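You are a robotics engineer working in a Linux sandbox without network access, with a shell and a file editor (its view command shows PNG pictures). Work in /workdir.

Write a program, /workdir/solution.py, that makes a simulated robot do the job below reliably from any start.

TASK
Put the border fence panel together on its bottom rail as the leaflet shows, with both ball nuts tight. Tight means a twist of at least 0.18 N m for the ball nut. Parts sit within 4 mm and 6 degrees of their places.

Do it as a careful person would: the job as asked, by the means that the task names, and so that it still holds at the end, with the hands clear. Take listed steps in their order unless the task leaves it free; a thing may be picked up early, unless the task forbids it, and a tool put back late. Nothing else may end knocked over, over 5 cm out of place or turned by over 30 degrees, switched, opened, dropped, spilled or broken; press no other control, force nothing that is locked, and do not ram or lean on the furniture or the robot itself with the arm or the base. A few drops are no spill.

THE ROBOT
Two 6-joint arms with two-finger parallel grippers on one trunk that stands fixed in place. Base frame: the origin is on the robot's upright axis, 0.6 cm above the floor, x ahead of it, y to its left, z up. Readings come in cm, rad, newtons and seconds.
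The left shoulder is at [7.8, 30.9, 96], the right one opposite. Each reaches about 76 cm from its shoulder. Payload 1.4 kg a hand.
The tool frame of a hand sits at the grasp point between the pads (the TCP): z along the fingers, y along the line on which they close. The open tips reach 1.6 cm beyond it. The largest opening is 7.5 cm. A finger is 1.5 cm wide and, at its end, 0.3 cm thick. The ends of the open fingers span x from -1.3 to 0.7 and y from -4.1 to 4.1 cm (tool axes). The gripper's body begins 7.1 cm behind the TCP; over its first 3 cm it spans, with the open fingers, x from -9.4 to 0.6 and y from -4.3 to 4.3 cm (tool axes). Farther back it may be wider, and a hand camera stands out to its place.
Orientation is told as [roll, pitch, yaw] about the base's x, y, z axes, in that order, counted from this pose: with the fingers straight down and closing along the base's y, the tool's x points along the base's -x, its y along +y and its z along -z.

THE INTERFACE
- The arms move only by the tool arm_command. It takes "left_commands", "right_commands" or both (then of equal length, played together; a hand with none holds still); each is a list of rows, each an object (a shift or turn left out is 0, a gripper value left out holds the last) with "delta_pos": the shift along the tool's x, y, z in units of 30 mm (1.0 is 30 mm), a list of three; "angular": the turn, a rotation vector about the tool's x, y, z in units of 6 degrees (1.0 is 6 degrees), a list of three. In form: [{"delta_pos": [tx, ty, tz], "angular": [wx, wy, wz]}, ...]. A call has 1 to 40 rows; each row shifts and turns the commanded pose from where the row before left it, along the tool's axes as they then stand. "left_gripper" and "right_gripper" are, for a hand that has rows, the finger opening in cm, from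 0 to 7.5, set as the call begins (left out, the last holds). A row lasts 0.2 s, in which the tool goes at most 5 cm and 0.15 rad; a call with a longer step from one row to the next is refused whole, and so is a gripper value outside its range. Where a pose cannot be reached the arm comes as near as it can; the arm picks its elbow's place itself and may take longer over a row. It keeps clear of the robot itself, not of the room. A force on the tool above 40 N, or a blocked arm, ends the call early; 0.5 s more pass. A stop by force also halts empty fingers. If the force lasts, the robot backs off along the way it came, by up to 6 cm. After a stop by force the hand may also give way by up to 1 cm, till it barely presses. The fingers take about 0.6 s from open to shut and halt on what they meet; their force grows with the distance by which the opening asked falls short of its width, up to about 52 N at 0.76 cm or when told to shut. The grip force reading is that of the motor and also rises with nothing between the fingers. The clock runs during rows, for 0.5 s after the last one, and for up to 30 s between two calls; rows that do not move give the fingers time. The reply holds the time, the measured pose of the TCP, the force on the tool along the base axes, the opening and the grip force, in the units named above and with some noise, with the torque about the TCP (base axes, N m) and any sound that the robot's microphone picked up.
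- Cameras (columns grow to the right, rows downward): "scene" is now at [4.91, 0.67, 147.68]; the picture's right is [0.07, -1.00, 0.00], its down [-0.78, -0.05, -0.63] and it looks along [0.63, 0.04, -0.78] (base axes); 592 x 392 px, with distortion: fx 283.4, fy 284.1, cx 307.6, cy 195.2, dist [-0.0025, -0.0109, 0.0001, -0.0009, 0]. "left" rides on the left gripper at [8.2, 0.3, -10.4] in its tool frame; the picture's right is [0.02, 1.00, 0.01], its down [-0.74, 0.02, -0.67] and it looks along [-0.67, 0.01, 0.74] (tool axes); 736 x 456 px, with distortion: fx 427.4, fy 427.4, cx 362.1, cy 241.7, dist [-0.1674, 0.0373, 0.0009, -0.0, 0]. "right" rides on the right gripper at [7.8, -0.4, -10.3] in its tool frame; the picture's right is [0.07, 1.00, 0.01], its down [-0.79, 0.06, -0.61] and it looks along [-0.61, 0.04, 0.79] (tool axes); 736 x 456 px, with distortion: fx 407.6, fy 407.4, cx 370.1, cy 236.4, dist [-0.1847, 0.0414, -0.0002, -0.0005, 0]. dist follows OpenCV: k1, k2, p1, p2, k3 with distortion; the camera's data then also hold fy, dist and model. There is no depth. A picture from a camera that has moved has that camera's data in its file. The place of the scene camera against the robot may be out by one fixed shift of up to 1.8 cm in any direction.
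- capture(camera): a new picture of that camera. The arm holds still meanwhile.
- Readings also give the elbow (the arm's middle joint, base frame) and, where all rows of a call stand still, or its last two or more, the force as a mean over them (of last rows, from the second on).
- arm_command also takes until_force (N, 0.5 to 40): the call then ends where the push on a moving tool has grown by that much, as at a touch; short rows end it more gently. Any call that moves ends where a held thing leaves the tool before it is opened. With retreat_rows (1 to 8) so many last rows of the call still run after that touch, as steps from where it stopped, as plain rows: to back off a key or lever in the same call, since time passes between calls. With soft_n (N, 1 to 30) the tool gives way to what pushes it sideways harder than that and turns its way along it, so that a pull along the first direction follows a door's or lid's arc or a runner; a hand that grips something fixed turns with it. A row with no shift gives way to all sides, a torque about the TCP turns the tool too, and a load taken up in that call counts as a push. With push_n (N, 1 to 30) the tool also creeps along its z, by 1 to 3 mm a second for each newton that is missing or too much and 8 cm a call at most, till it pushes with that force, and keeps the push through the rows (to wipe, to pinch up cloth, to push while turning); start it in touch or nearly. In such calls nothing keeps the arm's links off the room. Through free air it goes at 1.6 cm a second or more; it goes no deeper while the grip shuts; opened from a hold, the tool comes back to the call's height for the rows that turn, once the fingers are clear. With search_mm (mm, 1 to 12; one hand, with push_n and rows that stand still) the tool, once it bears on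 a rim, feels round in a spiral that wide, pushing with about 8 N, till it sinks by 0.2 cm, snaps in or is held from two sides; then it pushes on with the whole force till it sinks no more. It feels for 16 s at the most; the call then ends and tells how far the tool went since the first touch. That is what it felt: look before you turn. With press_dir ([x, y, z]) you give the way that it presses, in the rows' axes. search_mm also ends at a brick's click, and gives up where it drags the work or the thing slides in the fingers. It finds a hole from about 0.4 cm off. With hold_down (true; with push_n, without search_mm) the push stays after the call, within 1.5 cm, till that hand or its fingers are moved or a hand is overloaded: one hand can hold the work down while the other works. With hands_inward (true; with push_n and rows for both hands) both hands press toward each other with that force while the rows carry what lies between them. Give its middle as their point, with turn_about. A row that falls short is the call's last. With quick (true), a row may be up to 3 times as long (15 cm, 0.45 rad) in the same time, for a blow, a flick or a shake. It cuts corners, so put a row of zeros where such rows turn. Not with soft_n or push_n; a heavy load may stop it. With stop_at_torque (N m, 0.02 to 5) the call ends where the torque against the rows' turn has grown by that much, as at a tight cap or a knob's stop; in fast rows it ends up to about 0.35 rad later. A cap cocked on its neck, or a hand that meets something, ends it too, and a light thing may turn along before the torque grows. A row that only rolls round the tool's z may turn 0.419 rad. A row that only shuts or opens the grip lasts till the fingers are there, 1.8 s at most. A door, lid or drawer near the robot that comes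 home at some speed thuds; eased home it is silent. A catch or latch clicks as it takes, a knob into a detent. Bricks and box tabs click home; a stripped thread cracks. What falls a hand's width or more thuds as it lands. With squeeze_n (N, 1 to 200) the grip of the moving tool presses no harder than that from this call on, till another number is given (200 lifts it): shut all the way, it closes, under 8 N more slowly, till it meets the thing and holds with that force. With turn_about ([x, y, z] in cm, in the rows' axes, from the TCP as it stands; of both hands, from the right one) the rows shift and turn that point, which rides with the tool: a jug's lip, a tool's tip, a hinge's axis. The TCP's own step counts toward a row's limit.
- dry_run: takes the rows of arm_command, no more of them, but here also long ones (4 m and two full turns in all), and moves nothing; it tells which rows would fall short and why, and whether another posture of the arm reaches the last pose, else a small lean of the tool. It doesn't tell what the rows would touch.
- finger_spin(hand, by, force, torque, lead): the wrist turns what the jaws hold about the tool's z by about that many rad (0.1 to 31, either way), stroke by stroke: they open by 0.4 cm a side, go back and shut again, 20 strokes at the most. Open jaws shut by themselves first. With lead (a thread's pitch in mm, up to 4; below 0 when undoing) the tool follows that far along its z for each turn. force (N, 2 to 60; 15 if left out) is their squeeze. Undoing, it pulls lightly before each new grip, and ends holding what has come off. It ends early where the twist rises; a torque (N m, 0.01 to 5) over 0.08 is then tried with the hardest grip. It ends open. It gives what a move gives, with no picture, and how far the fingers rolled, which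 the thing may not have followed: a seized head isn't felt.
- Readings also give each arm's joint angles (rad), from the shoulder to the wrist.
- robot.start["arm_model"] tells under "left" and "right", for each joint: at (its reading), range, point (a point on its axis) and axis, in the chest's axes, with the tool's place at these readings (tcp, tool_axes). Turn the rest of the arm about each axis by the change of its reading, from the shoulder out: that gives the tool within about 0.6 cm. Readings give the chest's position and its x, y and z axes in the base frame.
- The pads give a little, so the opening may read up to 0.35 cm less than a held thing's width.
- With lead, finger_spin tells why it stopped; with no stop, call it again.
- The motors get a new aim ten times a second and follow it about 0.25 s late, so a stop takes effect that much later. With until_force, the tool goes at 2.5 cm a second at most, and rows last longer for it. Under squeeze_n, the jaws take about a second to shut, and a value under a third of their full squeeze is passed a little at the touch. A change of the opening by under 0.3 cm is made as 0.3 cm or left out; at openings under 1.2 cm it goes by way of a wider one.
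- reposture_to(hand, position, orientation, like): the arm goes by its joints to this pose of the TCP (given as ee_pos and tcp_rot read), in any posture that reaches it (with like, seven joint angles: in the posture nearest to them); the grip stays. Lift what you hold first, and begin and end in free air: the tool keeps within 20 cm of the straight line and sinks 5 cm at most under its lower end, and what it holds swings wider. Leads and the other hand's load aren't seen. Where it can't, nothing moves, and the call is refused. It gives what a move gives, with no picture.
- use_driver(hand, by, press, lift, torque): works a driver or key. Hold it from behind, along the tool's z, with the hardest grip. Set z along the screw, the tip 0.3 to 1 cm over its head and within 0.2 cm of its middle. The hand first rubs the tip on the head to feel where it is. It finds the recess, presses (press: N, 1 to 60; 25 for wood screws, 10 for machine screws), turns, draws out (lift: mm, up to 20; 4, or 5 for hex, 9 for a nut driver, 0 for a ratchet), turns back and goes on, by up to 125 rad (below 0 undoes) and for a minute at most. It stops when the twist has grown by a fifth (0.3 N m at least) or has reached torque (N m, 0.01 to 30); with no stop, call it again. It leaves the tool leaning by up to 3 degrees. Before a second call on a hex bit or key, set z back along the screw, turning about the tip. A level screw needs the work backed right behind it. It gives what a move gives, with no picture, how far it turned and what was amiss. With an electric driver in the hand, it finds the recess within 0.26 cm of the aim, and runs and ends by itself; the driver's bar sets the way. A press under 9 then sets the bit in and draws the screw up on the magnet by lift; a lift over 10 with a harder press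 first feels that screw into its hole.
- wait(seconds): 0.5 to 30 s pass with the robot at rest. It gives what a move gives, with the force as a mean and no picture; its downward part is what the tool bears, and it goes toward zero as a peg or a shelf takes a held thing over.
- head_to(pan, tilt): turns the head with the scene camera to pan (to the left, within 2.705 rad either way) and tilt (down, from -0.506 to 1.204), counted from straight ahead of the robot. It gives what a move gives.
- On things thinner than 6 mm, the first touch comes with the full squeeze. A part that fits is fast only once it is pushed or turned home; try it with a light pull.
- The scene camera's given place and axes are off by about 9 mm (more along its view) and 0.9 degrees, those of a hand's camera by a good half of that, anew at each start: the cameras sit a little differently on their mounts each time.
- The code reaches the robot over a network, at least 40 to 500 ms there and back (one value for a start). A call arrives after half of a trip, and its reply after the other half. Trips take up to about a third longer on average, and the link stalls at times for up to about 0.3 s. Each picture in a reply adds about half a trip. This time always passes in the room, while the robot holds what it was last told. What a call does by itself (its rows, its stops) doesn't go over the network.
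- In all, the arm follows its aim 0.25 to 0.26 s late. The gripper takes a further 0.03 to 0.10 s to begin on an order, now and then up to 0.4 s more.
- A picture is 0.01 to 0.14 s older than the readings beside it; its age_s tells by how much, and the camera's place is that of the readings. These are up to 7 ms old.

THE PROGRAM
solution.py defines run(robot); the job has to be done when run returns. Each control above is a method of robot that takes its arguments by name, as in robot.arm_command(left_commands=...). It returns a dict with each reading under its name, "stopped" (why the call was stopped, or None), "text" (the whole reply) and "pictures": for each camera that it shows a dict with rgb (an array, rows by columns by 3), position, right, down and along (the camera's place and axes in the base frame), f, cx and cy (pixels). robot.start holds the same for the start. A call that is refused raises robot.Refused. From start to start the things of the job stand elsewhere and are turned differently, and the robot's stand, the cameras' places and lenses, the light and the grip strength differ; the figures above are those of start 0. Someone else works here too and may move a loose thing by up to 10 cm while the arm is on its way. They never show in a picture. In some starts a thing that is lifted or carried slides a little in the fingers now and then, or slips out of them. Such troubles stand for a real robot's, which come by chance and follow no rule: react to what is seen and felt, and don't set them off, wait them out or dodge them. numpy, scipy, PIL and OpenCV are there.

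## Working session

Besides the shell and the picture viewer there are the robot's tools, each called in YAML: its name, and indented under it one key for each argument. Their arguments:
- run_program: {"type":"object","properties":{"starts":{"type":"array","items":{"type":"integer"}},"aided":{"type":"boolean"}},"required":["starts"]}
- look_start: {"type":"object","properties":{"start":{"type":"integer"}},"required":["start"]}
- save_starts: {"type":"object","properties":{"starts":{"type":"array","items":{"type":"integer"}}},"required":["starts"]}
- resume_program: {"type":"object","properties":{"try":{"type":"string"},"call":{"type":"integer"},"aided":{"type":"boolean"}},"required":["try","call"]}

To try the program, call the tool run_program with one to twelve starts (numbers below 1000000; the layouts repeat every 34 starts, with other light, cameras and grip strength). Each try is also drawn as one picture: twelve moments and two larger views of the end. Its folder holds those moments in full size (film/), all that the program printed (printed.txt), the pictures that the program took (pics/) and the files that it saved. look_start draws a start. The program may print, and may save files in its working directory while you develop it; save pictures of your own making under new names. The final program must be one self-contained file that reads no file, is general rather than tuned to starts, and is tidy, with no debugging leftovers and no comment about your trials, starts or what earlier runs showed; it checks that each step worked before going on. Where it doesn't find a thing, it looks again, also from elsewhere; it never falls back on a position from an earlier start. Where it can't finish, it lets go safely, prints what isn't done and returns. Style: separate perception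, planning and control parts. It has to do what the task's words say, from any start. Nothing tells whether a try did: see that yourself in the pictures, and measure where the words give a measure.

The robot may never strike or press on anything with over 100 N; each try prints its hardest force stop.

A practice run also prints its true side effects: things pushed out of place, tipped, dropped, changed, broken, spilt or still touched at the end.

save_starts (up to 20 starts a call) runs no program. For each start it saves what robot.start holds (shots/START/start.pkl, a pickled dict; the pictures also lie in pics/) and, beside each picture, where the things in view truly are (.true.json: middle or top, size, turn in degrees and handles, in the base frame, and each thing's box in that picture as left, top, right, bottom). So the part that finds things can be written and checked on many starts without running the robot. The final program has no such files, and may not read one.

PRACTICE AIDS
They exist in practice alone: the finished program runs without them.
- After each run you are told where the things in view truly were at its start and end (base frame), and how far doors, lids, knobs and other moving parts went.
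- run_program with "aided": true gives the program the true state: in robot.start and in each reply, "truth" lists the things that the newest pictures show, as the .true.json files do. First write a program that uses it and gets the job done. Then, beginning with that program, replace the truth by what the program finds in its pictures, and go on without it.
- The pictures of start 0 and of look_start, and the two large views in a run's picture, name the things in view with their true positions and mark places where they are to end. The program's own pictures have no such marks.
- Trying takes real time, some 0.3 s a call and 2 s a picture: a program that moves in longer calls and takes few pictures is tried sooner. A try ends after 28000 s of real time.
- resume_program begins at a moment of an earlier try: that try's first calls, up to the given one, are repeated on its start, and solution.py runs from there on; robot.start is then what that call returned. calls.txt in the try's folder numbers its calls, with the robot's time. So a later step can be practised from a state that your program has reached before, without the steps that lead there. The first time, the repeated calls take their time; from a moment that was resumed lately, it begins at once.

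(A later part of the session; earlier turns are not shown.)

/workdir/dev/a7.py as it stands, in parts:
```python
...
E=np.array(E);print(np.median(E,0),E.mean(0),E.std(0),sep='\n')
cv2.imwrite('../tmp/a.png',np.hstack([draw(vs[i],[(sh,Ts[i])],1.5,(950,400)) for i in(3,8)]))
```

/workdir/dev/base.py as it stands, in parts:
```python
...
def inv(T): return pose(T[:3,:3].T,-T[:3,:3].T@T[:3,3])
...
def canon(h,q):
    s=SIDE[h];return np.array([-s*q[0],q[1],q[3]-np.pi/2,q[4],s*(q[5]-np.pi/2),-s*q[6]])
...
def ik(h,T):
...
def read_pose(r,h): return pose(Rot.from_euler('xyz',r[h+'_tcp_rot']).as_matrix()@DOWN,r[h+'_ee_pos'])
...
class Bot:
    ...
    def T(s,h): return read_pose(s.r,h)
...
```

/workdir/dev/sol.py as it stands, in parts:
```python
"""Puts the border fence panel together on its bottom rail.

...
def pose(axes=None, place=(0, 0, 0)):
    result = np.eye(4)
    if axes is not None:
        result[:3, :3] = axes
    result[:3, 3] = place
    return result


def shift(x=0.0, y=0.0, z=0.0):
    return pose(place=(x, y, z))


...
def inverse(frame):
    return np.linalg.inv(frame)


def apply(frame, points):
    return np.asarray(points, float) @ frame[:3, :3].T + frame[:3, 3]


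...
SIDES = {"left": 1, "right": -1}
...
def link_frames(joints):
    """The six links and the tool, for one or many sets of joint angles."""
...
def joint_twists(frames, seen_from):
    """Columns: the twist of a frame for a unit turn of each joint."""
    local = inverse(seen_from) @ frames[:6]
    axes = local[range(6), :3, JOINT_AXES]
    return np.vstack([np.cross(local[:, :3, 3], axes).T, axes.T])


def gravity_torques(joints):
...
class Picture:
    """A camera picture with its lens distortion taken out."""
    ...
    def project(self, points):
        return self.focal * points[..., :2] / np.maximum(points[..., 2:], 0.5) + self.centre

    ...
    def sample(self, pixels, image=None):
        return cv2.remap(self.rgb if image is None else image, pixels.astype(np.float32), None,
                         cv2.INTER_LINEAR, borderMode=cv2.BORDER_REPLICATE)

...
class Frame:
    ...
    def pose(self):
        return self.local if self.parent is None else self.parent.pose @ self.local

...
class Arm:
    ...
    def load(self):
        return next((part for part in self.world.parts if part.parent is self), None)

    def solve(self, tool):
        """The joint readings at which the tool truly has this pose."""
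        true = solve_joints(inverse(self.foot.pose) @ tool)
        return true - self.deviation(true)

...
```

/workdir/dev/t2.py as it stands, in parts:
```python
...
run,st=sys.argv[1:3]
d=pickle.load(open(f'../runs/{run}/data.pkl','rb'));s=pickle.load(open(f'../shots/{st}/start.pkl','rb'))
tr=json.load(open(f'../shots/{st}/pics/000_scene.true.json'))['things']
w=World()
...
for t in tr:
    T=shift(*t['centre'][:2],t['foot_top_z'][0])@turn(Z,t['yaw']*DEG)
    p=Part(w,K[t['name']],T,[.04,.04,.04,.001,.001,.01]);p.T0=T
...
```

```bash
cd /workdir/dev && ls ../runs/*/data.pkl && cat > t4.py <<'E'
import pickle,glob
from sol import *
import base
np.set_printoptions(precision=1,suppress=True,linewidth=170)
for f in sorted(glob.glob('../runs/*/data.pkl')):
    d=pickle.load(open(f,'rb'))
    for h in SIDES:
        L=[l for l in d['log'] if l['h']==h and not l['r']['stopped'] and 'out of reach' not in l['r']['text']]
        if len(L)<10: continue
        q=np.array([base.ik(h,base.read_pose(l['r'],h)) for l in L]);q0=np.array([base.ik(h,base.read_pose(l['r0'],h)) for l in L]);c=np.array([base.ik(h,l['cmd']) for l in L])
        g=gravity_torques(q);e=(c-q)*1e3;dq=(q-q0)*1e3
        print(f,h,len(L))
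        for j in range(6):
            m=np.abs(dq[:,j])>25;s=np.sign(dq[m,j])
            if m.sum()<6: continue
            A=np.c_[s,s*np.abs(g[m,j]),g[m,j],np.ones(m.sum())];w=np.ones(m.sum())
            for it in range(10):
                x=np.linalg.solve((A.T*w)@A+1e-2*np.eye(4),(A.T*w)@e[m,j]);r=e[m,j]-A@x;w=1/(1+(r/2)**2)
            print('  J',j+1,m.sum(),x,'mad %.1f'%np.median(np.abs(r)),'p80 %.1f'%np.percentile(np.abs(r),80),'g',g[m,j].min().round(1),g[m,j].max().round(1))
E
python3 t4.py
```

```text
../runs/005_start0/data.pkl
../runs/006_start0/data.pkl
../runs/008_start16/data.pkl
../runs/006_start0/data.pkl left 24
  J 1 21 [ 4.4  0.   0.  -1.7] mad 1.0 p80 2.1 g 0.0 0.0
  J 2 22 [ 1.2  1.7 -0.1  1.1] mad 2.7 p80 6.5 g 3.6 13.1
  J 3 21 [ 30.5  -2.4   3.1 -18.2] mad 4.9 p80 14.9 g 3.9 6.1
  J 4 21 [  4.6   7.2 -11.3   7.7] mad 3.3 p80 8.3 g -0.2 1.2
  J 5 19 [ 8.6  1.2 -3.5  2. ] mad 1.7 p80 3.9 g -0.2 0.1
  J 6 22 [7.4 3.  0.6 0.2] mad 1.8 p80 4.5 g -0.0 0.0
../runs/006_start0/data.pkl right 76
  J 1 27 [ 5.6  0.   0.  -1. ] mad 2.2 p80 4.0 g 0.0 0.0
  J 2 26 [18.2 -0.5 -0.   2.1] mad 2.9 p80 6.0 g 2.8 12.7
  J 3 28 [-3.9  3.5 -1.8  8.3] mad 2.2 p80 12.8 g 3.9 6.2
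  J 4 28 [ 6.6  4.5 -1.1  0.8] mad 2.9 p80 7.5 g -0.3 1.1
  J 5 21 [  5.9   3.2 -16.6   0.7] mad 2.3 p80 3.8 g -0.3 0.2
  J 6 25 [ 6.7 -0.3 -3.6 -2.5] mad 1.4 p80 5.3 g -0.0 0.0
../runs/008_start16/data.pkl right 260
  J 1 46 [ 4.   0.   0.  -0.3] mad 1.8 p80 3.8 g 0.0 0.0
  J 2 50 [ 4.5  1.   0.3 -2.1] mad 2.5 p80 4.8 g 1.2 11.4
  J 3 48 [-1.8  2.3 -0.  -0.5] mad 4.9 p80 8.4 g 4.7 6.1
  J 4 50 [ 5.1  4.1 -7.1 -1.3] mad 3.2 p80 7.8 g -0.1 1.2
  J 5 48 [ 8.4  6.1 -0.4 -0.6] mad 1.9 p80 3.7 g -0.4 0.3
  J 6 48 [ 8.5  0.2  1.1 -0.7] mad 2.1 p80 4.1 g -0.0 0.0
```

```bash
cd /workdir/dev && cat ../solution.py | head -50; cat > t5.py <<'E'
import pickle,glob
from sol import *
import base
np.set_printoptions(precision=1,suppress=True,linewidth=170,formatter={'float':lambda x:'%6.1f'%x})
d=pickle.load(open('../runs/008_start16/data.pkl','rb'));h='right'
L=[l for l in d['log'] if l['h']==h]
for i,l in enumerate(L):
    q=base.ik(h,base.read_pose(l['r'],h));q0=base.ik(h,base.read_pose(l['r0'],h));c=base.ik(h,l['cmd']);c0=base.ik(h,l['cmd0'])
    if 42<=i<75: print(i,(c-c0)*1e3,(q-q0)*1e3,(c-q)*1e3)
print(L[50]['r']['text'])
E
python3 t5.py
```

```text
import sys
sys.path.insert(0,'/workdir/dev')
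from base import *
def run(robot):
    b=Bot(robot)
    def go(h,T,tag,**kw):
        if not ok(h,T): print('skip',tag);return
        b.joint(h,T,**kw);b.line(h,T);b.snap(h,tag)
    R,L='right','left'
    go(L,tool((18,55,100),60,10),'y')
    rail=np.array([37.7,-2.8,78])
    rng=np.random.default_rng(0)
    def rand_views(h,n):
        k=0
        while k<n:
            T=view(b,h,rail,rng.uniform(-130,130),rng.uniform(-25,50),rng.uniform(20,38),15,roll=rng.uniform(-25,25))
            if ok(h,T,.1) and 88<T[2,3] and T[1,3]<4 and 25<T[0,3]<50: go(h,T,'rail');k+=1
    rand_views(R,45)
    T0=view(b,R,rail,20,10,23,15);go(R,T0,'rail');q0=ik(R,T0)
    for j in range(6):
        for a in(.02,.04,.06,.04,.02,0):
            q=q0.copy();q[j]+=a;b.line(R,fk(R,q));b.snap(R,'step')
    for j in range(6):
        for a in list(np.arange(8,24)*.0015*(1.8 if j in(1,2) else 1))+[0]:
            q=q0.copy();q[j]+=a;b.line(R,fk(R,q));b.log[-1]['tag']=f'j{j}'
    D=np.array([8,15,20,11,8,9])*1e-3
    for k in range(16):
        q=q0+rng.normal(0,.006,6);n=10 if k<8 else 6
        b.play(R,[fk(R,q+D*a*(-1)**i) for i,a in enumerate(np.linspace(1.6,.6,n)) for _ in range(1 if k<8 else 2)]+[fk(R,q)]);b.log[-1]['tag']='dither'
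    # gripper pictures
    go(R,tool((38,-8,98),0,40),'y')
    c=np.array([33,-8,106])
    for yaw,tilt,d in((-90,55,36),(-60,50,36),(-90,30,36),(-110,55,36)):
        go(L,view(b,L,c,yaw,tilt,d,12),'grip');b.snap('scene','grip')
    go(L,view(b,L,c,-90,55,38,12),'grip')
    go(R,tool((38,-8,98),0,40),'y',grip=1.2);b.snap(L,'grip')
    go(R,tool((35,-3,98),90,10),'y');b.snap(L,'grip')
    go(R,tool((35,-3,98),90,10),'y',grip=7.5);b.snap(L,'grip')
    go(R,tool((35,-3,104),90,80),'y');b.snap(L,'grip')
    go(R,tool((38,-3,98),0,20),'y',grip=3)
    go(L,view(b,L,(38,-3,100),-90,55,21,14),'grip')
    go(L,view(b,L,(38,-3,100),-110,55,21,14),'grip')
    go(R,tool((38,-3,98),60,20),'y');b.snap(L,'grip')
    b.save()
42 [-102.9 -176.2   -7.4   61.4   38.4  777.2] [-102.9 -153.6  -12.8   62.7   38.7  768.6] [  -0.4   -8.1   -5.1    1.7    1.3    6.2]
43 [   0.0    0.0    0.0    0.0    0.0    0.0] [  -0.2   -0.3    0.4   -0.1    0.0   -0.2] [  -0.2   -7.9   -5.5    1.8    1.2    6.4]
44 [ 117.5 -161.1   36.0   77.3 -158.3  925.2] [ 114.1 -156.7   22.8   76.8 -147.8  925.6] [   3.2  -12.2    7.7    2.3   -9.3    6.0]
45 [   0.0    0.0    0.0   -0.0   -0.0   -0.0] [   0.4   -1.9    2.0   -1.2    0.1   -1.6] [   2.8  -10.3    5.8    3.5   -9.4    7.6]
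46 [ -84.7  571.0 -416.9   25.2   96.4 -160.2] [ -77.2  548.4 -402.6   18.5   81.2 -145.4] [  -4.6   12.2   -8.5   10.2    5.8   -7.2]
47 [   0.0    0.0    0.0   -0.0    0.0    0.0] [  -0.4   -2.1    3.7    1.4   -0.0   -0.4] [  -4.2   14.2  -12.2    8.9    5.8   -6.8]
48 [ -74.7 -418.4  643.8 -465.7  179.2 -578.4] [ -70.6 -391.5  620.8 -449.4  175.4 -570.0] [  -8.3  -12.7   10.8   -7.4    9.6  -15.2]
49 [  -0.0    0.0   -0.0    0.0    0.0    0.0] [  -0.3   -0.4    1.8   -1.4    0.1   -0.3] [  -8.1  -12.3    9.0   -6.1    9.6  -14.9]
50 [ -88.6 -122.9   29.4  116.9   77.6 -493.3] [ -91.3 -121.6   28.4  108.2   82.6 -498.2] [  -5.3  -13.6   10.0    2.7    4.6  -10.0]
51 [   0.0   -0.0    0.0    0.0    0.0    0.0] [   0.2   -0.6    0.7    0.9   -1.8   -0.2] [  -5.6  -12.9    9.3    1.8    6.4   -9.9]
52 [-234.6  -19.7  227.7 -215.4  351.0 -146.9] [-233.0  -25.1  223.0 -200.4  348.0 -146.4] [  -7.1   -7.5   14.0  -13.1    9.4  -10.4]
53 [   0.0   -0.0    0.0   -0.0   -0.0    0.0] [  -1.1   -0.4    1.4   -1.6   -0.2    1.0] [  -6.0   -7.1   12.6  -11.5    9.6  -11.5]
54 [   7.3 -136.8 -170.9  321.6 -197.2  362.4] [   1.3 -137.8 -147.1  306.4 -176.7  342.8] [  -0.1   -6.2  -11.3    3.7  -11.0    8.2]
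55 [  -0.0    0.0    0.0   -0.0    0.0   -0.0] [  -0.2   -0.5    0.5    0.0    0.0   -0.2] [   0.1   -5.7  -11.8    3.6  -11.0    8.4]
56 [ 130.4 -732.5  882.1 -663.4 -136.8  288.2] [ 132.4 -724.9  847.6 -641.3 -146.0  297.3] [  -1.8  -13.3   22.8  -18.6   -1.7   -0.7]
57 [  -0.0    0.0    0.0   -0.0    0.0   -0.0] [   0.2   -4.9    3.6   -1.1    0.6   -0.2] [  -2.0   -8.4   19.2  -17.4   -2.3   -0.5]
58 [-229.0  504.9 -319.9  100.5  331.6 -435.3] [-227.8  475.4 -284.4   67.5  326.8 -428.6] [  -3.3   21.2  -16.3   15.6    2.5   -7.2]
59 [  -0.0    0.0    0.0   -0.0    0.0    0.0] [  -0.7    7.9   -5.9   13.3   -0.3   -1.0] [  -2.6   13.2  -10.4    2.3    2.8   -6.2]
60 [ 562.5  319.8 -672.9  545.0 -718.3 1677.2] [ 555.7  322.2 -674.0  546.3 -706.2 1663.1] [   4.2   10.8   -9.3    1.0   -9.3    7.9]
61 [   0.0    0.0    0.0   -0.0   -0.0    0.0] [   0.6    0.8   -1.4    0.6   -0.1    0.6] [   3.6   10.0   -7.9    0.4   -9.2    7.3]
62 [-141.7 -158.2  176.2 -100.5  185.6 -856.1] [-134.5 -138.7  154.8  -87.2  169.7 -837.5] [  -3.7   -9.5   13.5  -12.9    6.7  -11.3]
63 [   0.0   -0.0    0.0   -0.0   -0.0    0.0] [  -2.1   -0.3    1.2   -1.8    0.5   -3.9] [  -1.5   -9.2   12.3  -11.0    6.3   -7.4]
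64 [ -45.0  744.8 -787.3  408.3  -28.8 1144.2] [ -39.5  718.2 -761.1  393.7  -13.9 1127.8] [  -7.0   17.4  -13.9    3.5   -8.6    9.0]
65 [  -0.0    0.0   -0.0    0.0   -0.0   -0.0] [  -0.7   -0.7    1.6   -0.5    2.2   -0.7] [  -6.2   18.1  -15.5    4.1  -10.8    9.7]
66 [ 473.2 -774.6 1159.8 -859.3 -566.1 -144.5] [ 463.4 -739.9 1121.1 -831.7 -567.8 -114.9] [   3.6  -16.6   23.1  -23.6   -9.1  -19.9]
67 [   0.0    0.0   -0.0    0.0    0.0    0.0] [   0.6   -1.4    3.4   -3.0    0.8   -4.8] [   2.9  -15.1   19.7  -20.6   -9.9  -15.1]
68 [-602.2  531.2 -1046.9  944.3  755.1 1074.9] [-596.8  503.4 -1017.7  920.5  735.7 1048.5] [  -2.5   12.6   -9.5    3.3    9.5   11.3]
69 [   0.0    0.0    0.0    0.0   -0.0    0.0] [  -1.2   -2.0    1.3    0.8   -1.7    6.7] [  -1.2   14.6  -10.7    2.5   11.2    4.6]
70 [ 234.3   32.8   -8.8  -68.0 -227.8 -1914.6] [ 224.5   35.4  -24.9  -57.5 -205.2 -1904.1] [   8.5   12.0    5.4   -8.0  -11.4   -5.9]
71 [   0.0    0.0    0.0   -0.0   -0.0    0.0] [   0.3   -0.1    0.5   -0.5   -0.0    0.3] [   8.2   12.1    4.8   -7.6  -11.4   -6.3]
72 [  36.5   82.0  135.9 -195.7   62.8 -863.4] [  40.0   79.3  131.8 -193.0   48.0 -859.3] [   4.7   14.9    9.0  -10.2    3.4  -10.4]
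73 [   0.0    0.0    0.0    0.0    0.0    0.0] [   1.0   -0.2    1.3   -1.1   -1.4   -1.0] [   3.7   15.1    7.7   -9.1    4.8   -9.4]
74 [-101.8 -360.9  562.0 -464.7  149.0  -63.5] [ -92.4 -330.2  553.0 -460.2  142.3  -67.1] [  -5.7  -15.6   16.7  -13.6   11.5   -5.8]
time: 113.5
left_ee_pos: [18.06, 55.05, 99.97]
left_tcp_rot: [0.005, -0.167, 1.039]
left_ft_force: [1.4, 2.0, 1.8]
left_moment: [-0.05, 0.01, -0.03]
left_finger_gap: 7.5
left_grasp_force: 0.1
left_joint angles: [-1.115, 0.038, 0.0, 1.693, 1.244, 1.564, -0.075]
left_elbow: [7.3, 32.7, 122.42]
right_ee_pos: [37.01, -9.75, 92.43]
right_tcp_rot: [-0.07, -0.318, 1.679]
right_ft_force: [-1.5, 0.8, 0.0]
right_moment: [-0.02, -0.06, -0.09]
right_finger_gap: 7.5
right_grasp_force: 0.1
right_joint angles: [0.569, 0.278, 0.0, 1.717, 0.937, 1.321, -1.073]
right_elbow: [13.81, -25.0, 121.4]
right joints allow a turn about the tool's z of: [3.316, -0.873]
chest position: [-0.0, 0.0, 96.02]
chest axes: [[1.0, 0.0, 0.0], [0.0, 1.0, 0.0], [0.0, 0.0, 1.0]]
head pan, tilt: [-0.045, 1.129]
```

```bash
cd /workdir/dev && cat > t5.py <<'E'
import pickle,glob
from sol import *
import base
np.set_printoptions(precision=1,suppress=True,linewidth=190,formatter={'float':lambda x:'%5.1f'%x})
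d=pickle.load(open('../runs/008_start16/data.pkl','rb'));h='right'
for j in range(6):
    L=[l for l in d['log'] if l.get('tag')==f'j{j}']
    q=np.array([base.ik(h,base.read_pose(l['r'],h))[j] for l in L]);c=np.array([base.ik(h,l['cmd'])[j] for l in L]);qr=np.array([base.canon(h,l['r'][h+'_joint angles'])[j] for l in L])
    print(j,'c',(c-c[-1])*1e3);print('  q',(q-c[-1])*1e3);print('  r',(qr-c[-1])*1e3)
L=[l for l in d['log'] if l.get('tag')==f'j1']
print([ (l['r']['right_ft_force'],l['r']['right_moment'],l['r']['time']) for l in L])
print(np.std([l['r']['left_tcp_rot'] for l in d['log'][10:100]],axis=0)*1e3,np.std([l['r']['left_joint angles'] for l in d['log'][10:100]],axis=0)*1e3,np.std([l['r']['left_ee_pos'] for l in d['log'][10:100]],axis=0)*1e3,np.std([l['r']['left_moment'] for l in d['log'][10:100]],axis=0)*1e3)
E
python3 t5.py
```

```text
0 c [ 12.0  13.5  15.0  16.5  18.0  19.5  21.0  22.5  24.0  25.5  27.0  28.5  30.0  31.5  33.0  34.5   0.0]
  q [  6.8   7.0   8.8   8.8  11.6  13.7  13.7  16.5  16.8  17.8  23.6  24.1  24.4  25.0  26.5  28.0   1.0]
  r [  6.6   6.6   9.6   8.6  11.6  13.6  13.6  15.6  16.6  18.6  23.6  23.6  23.6  23.6  27.6  28.6   1.6]
1 c [ 21.6  24.3  27.0  29.7  32.4  35.1  37.8  40.5  43.2  45.9  48.6  51.3  54.0  56.7  59.4  62.1   0.0]
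  q [  9.8  17.5  19.0  18.6  18.6  26.3  26.2  27.9  34.3  38.4  41.1  42.8  42.6  46.0  50.5  49.8  15.2]
  r [ 11.1  18.1  20.1  18.1  20.1  27.1  27.1  29.1  34.1  39.1  41.1  43.1  43.1  46.1  50.1  50.1  15.1]
2 c [ 21.6  24.3  27.0  29.7  32.4  35.1  37.8  40.5  43.2  45.9  48.6  51.3  54.0  56.7  59.4  62.1   0.0]
  q [  9.6  15.6  17.1  24.9  22.9  30.1  34.5  32.9  39.5  45.1  45.0  46.8  53.0  52.3  57.4  60.8  11.1]
  r [  9.0  14.0  18.0  25.0  25.0  30.0  33.0  33.0  39.0  47.0  47.0  47.0  54.0  54.0  58.0  63.0  11.0]
3 c [ 12.0  13.5  15.0  16.5  18.0  19.5  21.0  22.5  24.0  25.5  27.0  28.5  30.0  31.5  33.0  34.5   0.0]
  q [  7.4  12.9  12.4  13.1  13.5  15.2  15.6  18.2  18.3  18.6  19.0  18.7  28.3  33.2  33.2  33.2   5.7]
  r [  5.7  10.7  10.7  10.7  14.7  16.7  16.7  17.7  17.7  17.7  17.7  17.7  30.7  33.7  33.7  33.7   5.7]
4 c [ 12.0  13.5  15.0  16.5  18.0  19.5  21.0  22.5  24.0  25.5  27.0  28.5  30.0  31.5  33.0  34.5   0.0]
  q [  6.9   5.3   5.4  12.2  11.2  11.1  11.2  13.2  10.9  10.9  22.4  22.4  22.3  22.3  22.3  22.3   9.2]
  r [  7.1   7.1   7.1  12.1  12.1  12.1  12.1  12.1  12.1  12.1  22.1  22.1  22.1  22.1  22.1  22.1  10.1]
5 c [ 12.0  13.5  15.0  16.5  18.0  19.5  21.0  22.5  24.0  25.5  27.0  28.5  30.0  31.5  33.0  34.5   0.0]
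  q [  4.6   4.8   6.5   6.5  14.7  14.7  14.7  16.2  15.9  15.9  23.9  23.9  23.9  26.6  26.6  26.6   7.1]
  r [  5.9   5.9   5.9   5.9  14.9  14.9  14.9  16.9  16.9  16.9  23.9  23.9  23.9  26.9  26.9  26.9   7.9]
[([-0.9, -0.1, 1.7], [0.01, 0.03, -0.03], 279.0), ([-3.7, -2.7, 0.0], [0.06, -0.01, 0.01], 280.1), ([-1.9, -1.1, -0.2], [0.01, -0.01, -0.04], 281.2), ([-0.5, -0.5, 1.6], [-0.02, 0.04, -0.01], 282.4), ([-0.5, -0.5, 0.8], [0.02, 0.04, -0.04], 283.5), ([-3.4, -2.3, -0.2], [0.0, 0.01, -0.01], 284.6), ([-1.9, -1.8, 0.7], [0.01, 0.03, -0.03], 285.7), ([-0.9, -1.0, 1.4], [0.0, 0.04, 0.03], 286.8), ([-5.2, -4.4, -1.2], [0.06, -0.04, -0.04], 288.0), ([-3.2, -2.5, -0.7], [0.03, 0.03, 0.0], 289.2), ([-2.1, -1.0, 0.6], [0.03, 0.04, 0.02], 290.3), ([-1.9, -2.0, 0.3], [0.03, -0.02, 0.01], 291.4), ([0.3, -0.5, 1.0], [0.0, 0.05, 0.01], 292.6), ([-3.3, -3.3, 0.4], [0.04, -0.01, 0.03], 293.7), ([-1.8, -1.0, 0.6], [-0.01, 0.04, 0.0], 294.8), ([0.1, 0.5, 0.1], [-0.01, 0.03, -0.02], 295.9), ([2.8, 2.2, -0.1], [0.01, 0.0, 0.01], 297.0)]
[  0.0   0.0   0.0] [  0.0   0.0   0.0   0.6   0.0   0.0   0.0] [  2.4   5.0   7.1] [ 21.1  23.8  20.2]
```

```bash
cd /workdir/dev && cat > t6.py <<'E'
import pickle,glob
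from sol import *
import base
np.set_printoptions(precision=2,suppress=True,linewidth=170)
for f in ['../runs/006_start0/data.pkl','../runs/008_start16/data.pkl']:
    d=pickle.load(open(f,'rb'))
    for h in SIDES:
        L=[l for l in d['log'] if l['h']==h and not l['r']['stopped'] and 'out of reach' not in l['r']['text']]
        if len(L)<10: continue
        E=[];Tq=[]
        for l in L:
            q=base.ik(h,base.read_pose(l['r'],h));c=base.ik(h,l['cmd']);F=link_frames(q);J=joint_twists(F,shift(*F[6][:3,3]));J[:3]/=100
            E.append(c-q);Tq.append(-J.T@np.r_[l['r'][h+'_ft_force'],l['r'][h+'_moment']])
        E=np.array(E);Tq=np.array(Tq);print(f,h)
        for j in range(6):
            A=np.c_[E[:,j],np.ones(len(E))];x=np.linalg.lstsq(A,Tq[:,j],rcond=None)[0];print(j+1,x,np.std(Tq[:,j]-A@x).round(3),np.std(Tq[:,j]).round(3))
E
python3 t6.py; head -20 ../runs/008_start16/calls.txt
```

```text
../runs/006_start0/data.pkl left
1 [10.65  0.09] 0.379 0.383
2 [-37.08  -0.39] 0.72 0.94
3 [67.01 -0.31] 1.531 2.001
4 [-50.43  -0.29] 1.382 1.516
5 [2.99 0.02] 0.108 0.111
6 [ 8.06 -0.01] 0.13 0.144
../runs/006_start0/data.pkl right
1 [29.11  0.01] 0.226 0.277
2 [-48.93  -0.38] 0.448 0.64
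3 [98.8   0.24] 0.853 1.347
4 [-71.01   0.18] 0.774 0.928
5 [ 2.49 -0.  ] 0.134 0.135
6 [7.4  0.01] 0.082 0.094
../runs/008_start16/data.pkl right
1 [21.22 -0.02] 0.258 0.269
2 [-18.14  -0.19] 0.433 0.47
3 [88.96 -0.17] 0.772 1.1
4 [-50.78  -0.2 ] 0.704 0.788
5 [ 3.01 -0.  ] 0.111 0.113
6 [7.69 0.02] 0.092 0.104
1 2.6 s arm_command
2 3.6 s arm_command
3 4.0 s capture
4 7.4 s arm_command
5 8.5 s arm_command
6 8.9 s capture
7 11.0 s arm_command
8 12.1 s arm_command
9 12.5 s capture
10 14.8 s arm_command
11 15.9 s arm_command
12 16.3 s capture
13 17.9 s arm_command
14 18.9 s arm_command
15 19.3 s capture
16 23.0 s arm_command
17 24.1 s arm_command
18 24.5 s capture
19 29.0 s arm_command
20 30.1 s arm_command
```

```bash
cd /workdir/dev && cat > t6.py <<'E'
import pickle,glob
from sol import *
import base
np.set_printoptions(precision=2,suppress=True,linewidth=170)
for f in ['../runs/006_start0/data.pkl','../runs/008_start16/data.pkl']:
    d=pickle.load(open(f,'rb'))
    for h in ['right']:
        L=[l for l in d['log'] if l['h']==h and not l['r']['stopped'] and 'out of reach' not in l['r']['text']]
        for mode in('full','pos',.1,.03,.01):
            A=[];W=[]
            for l in L:
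                q=base.ik(h,base.read_pose(l['r'],h));c=base.ik(h,l['cmd']);F=link_frames(q);J=joint_twists(F,shift(*F[6][:3,3]));J[:3]/=100
                if mode=='full':M=np.linalg.inv(J.T)
                elif mode=='pos':M=np.r_[np.linalg.pinv(J[:3].T),np.linalg.pinv(J[3:].T)]
                else:M=np.linalg.solve(J@J.T+mode**2*np.eye(6),J)
                A.append(-M*(c-q));W.append(np.r_[l['r'][h+'_ft_force'],l['r'][h+'_moment']])
            A=np.array(A);W=np.array(W)
            for sl in(slice(0,3),slice(3,6)):
                a=A[:,sl].reshape(-1,6);w=W[:,sl].ravel();x=np.linalg.lstsq(a,w,rcond=None)[0];print(mode,x,np.std(w-a@x).round(3),np.std(w).round(3))
E
python3 t6.py
```

```text
full [36.01 48.84 22.21 12.1   0.51 -0.41] 1.388 2.472
full [-2.21  1.97 -0.54  2.76  2.83  5.99] 0.032 0.048
pos [ 39.83  15.99 172.79  32.68  -0.53 -42.93] 1.69 2.472
pos [ 2.28  6.4   2.42 12.73  6.06 12.6 ] 0.031 0.048
0.1 [41.43 58.41 54.2  10.18  4.28 -0.4 ] 1.513 2.472
0.1 [-1.44  3.   -1.01  4.12  3.1   6.63] 0.032 0.048
0.03 [36.53 50.14 26.58 11.83  1.17 -0.39] 1.395 2.472
0.03 [-2.13  2.11 -0.54  2.91  2.86  6.06] 0.032 0.048
0.01 [36.07 49.   22.74 12.07  0.6  -0.41] 1.388 2.472
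0.01 [-2.2   1.99 -0.54  2.78  2.83  5.99] 0.032 0.048
full [ 22.9   29.53  34.29 -17.79  -3.83   6.3 ] 1.362 2.069
full [-1.03 -0.65  1.36  0.5   4.    3.65] 0.031 0.042
pos [ 21.3   33.46 172.87  35.76  -5.06  11.54] 1.463 2.069
pos [-1.13 -1.89 -5.54  3.07  4.67  6.8 ] 0.031 0.042
0.1 [ 25.18  41.76  59.46 -15.58   0.91   7.33] 1.372 2.069
0.1 [-1.86 -0.95  3.14  0.56  4.12  4.21] 0.03 0.042
0.03 [ 23.14  31.04  37.06 -17.77  -3.08   6.33] 1.358 2.069
0.03 [-1.15 -0.68  1.52  0.49  4.01  3.71] 0.031 0.042
0.01 [ 22.93  29.7   34.61 -17.79  -3.74   6.3 ] 1.361 2.069
0.01 [-1.04 -0.66  1.38  0.49  4.    3.66] 0.031 0.042
```

```bash
cd /workdir/dev && cat > t7.py <<'E'
import pickle,json,sys
from sol import *
ims=[]
for st in map(int,sys.argv[1:]):
    s=pickle.load(open(f'../shots/{st}/start.pkl','rb'));tr=json.load(open(f'../shots/{st}/pics/000_scene.true.json'))['things']
    sh=s['pictures']['scene'];pic=Picture(sh);eye=pose(np.array([sh['right'],sh['down'],sh['along']]).T,sh['position'])
    r=[t for t in tr if t['name']=='bottom rail'][0];z=r['foot_top_z'][0]+.5
    xs,ys=np.meshgrid(np.arange(100,10,-1/3),np.arange(85,-80,-1/3),indexing='ij')
    im=pic.sample(pic.project(apply(inverse(eye),np.stack([xs,ys,xs*0+z],-1))))[:,:,::-1].astype(np.uint8).copy()
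    for y in(30,-30):
        for R in(50,67):cv2.circle(im,(int((85-y)*3),282),R*3,(0,255,255),1)
    cv2.putText(im,str(st),(3,14),0,.5,(0,255,255),1);ims.append(im)
cv2.imwrite('../tmp/a.png',np.vstack([np.hstack(ims[i:i+3]) for i in range(0,len(ims),3)]))
E
python3 t7.py 0 1 2 3 5 7 10 11 13 14 17 19
```

```text
(no output)
```

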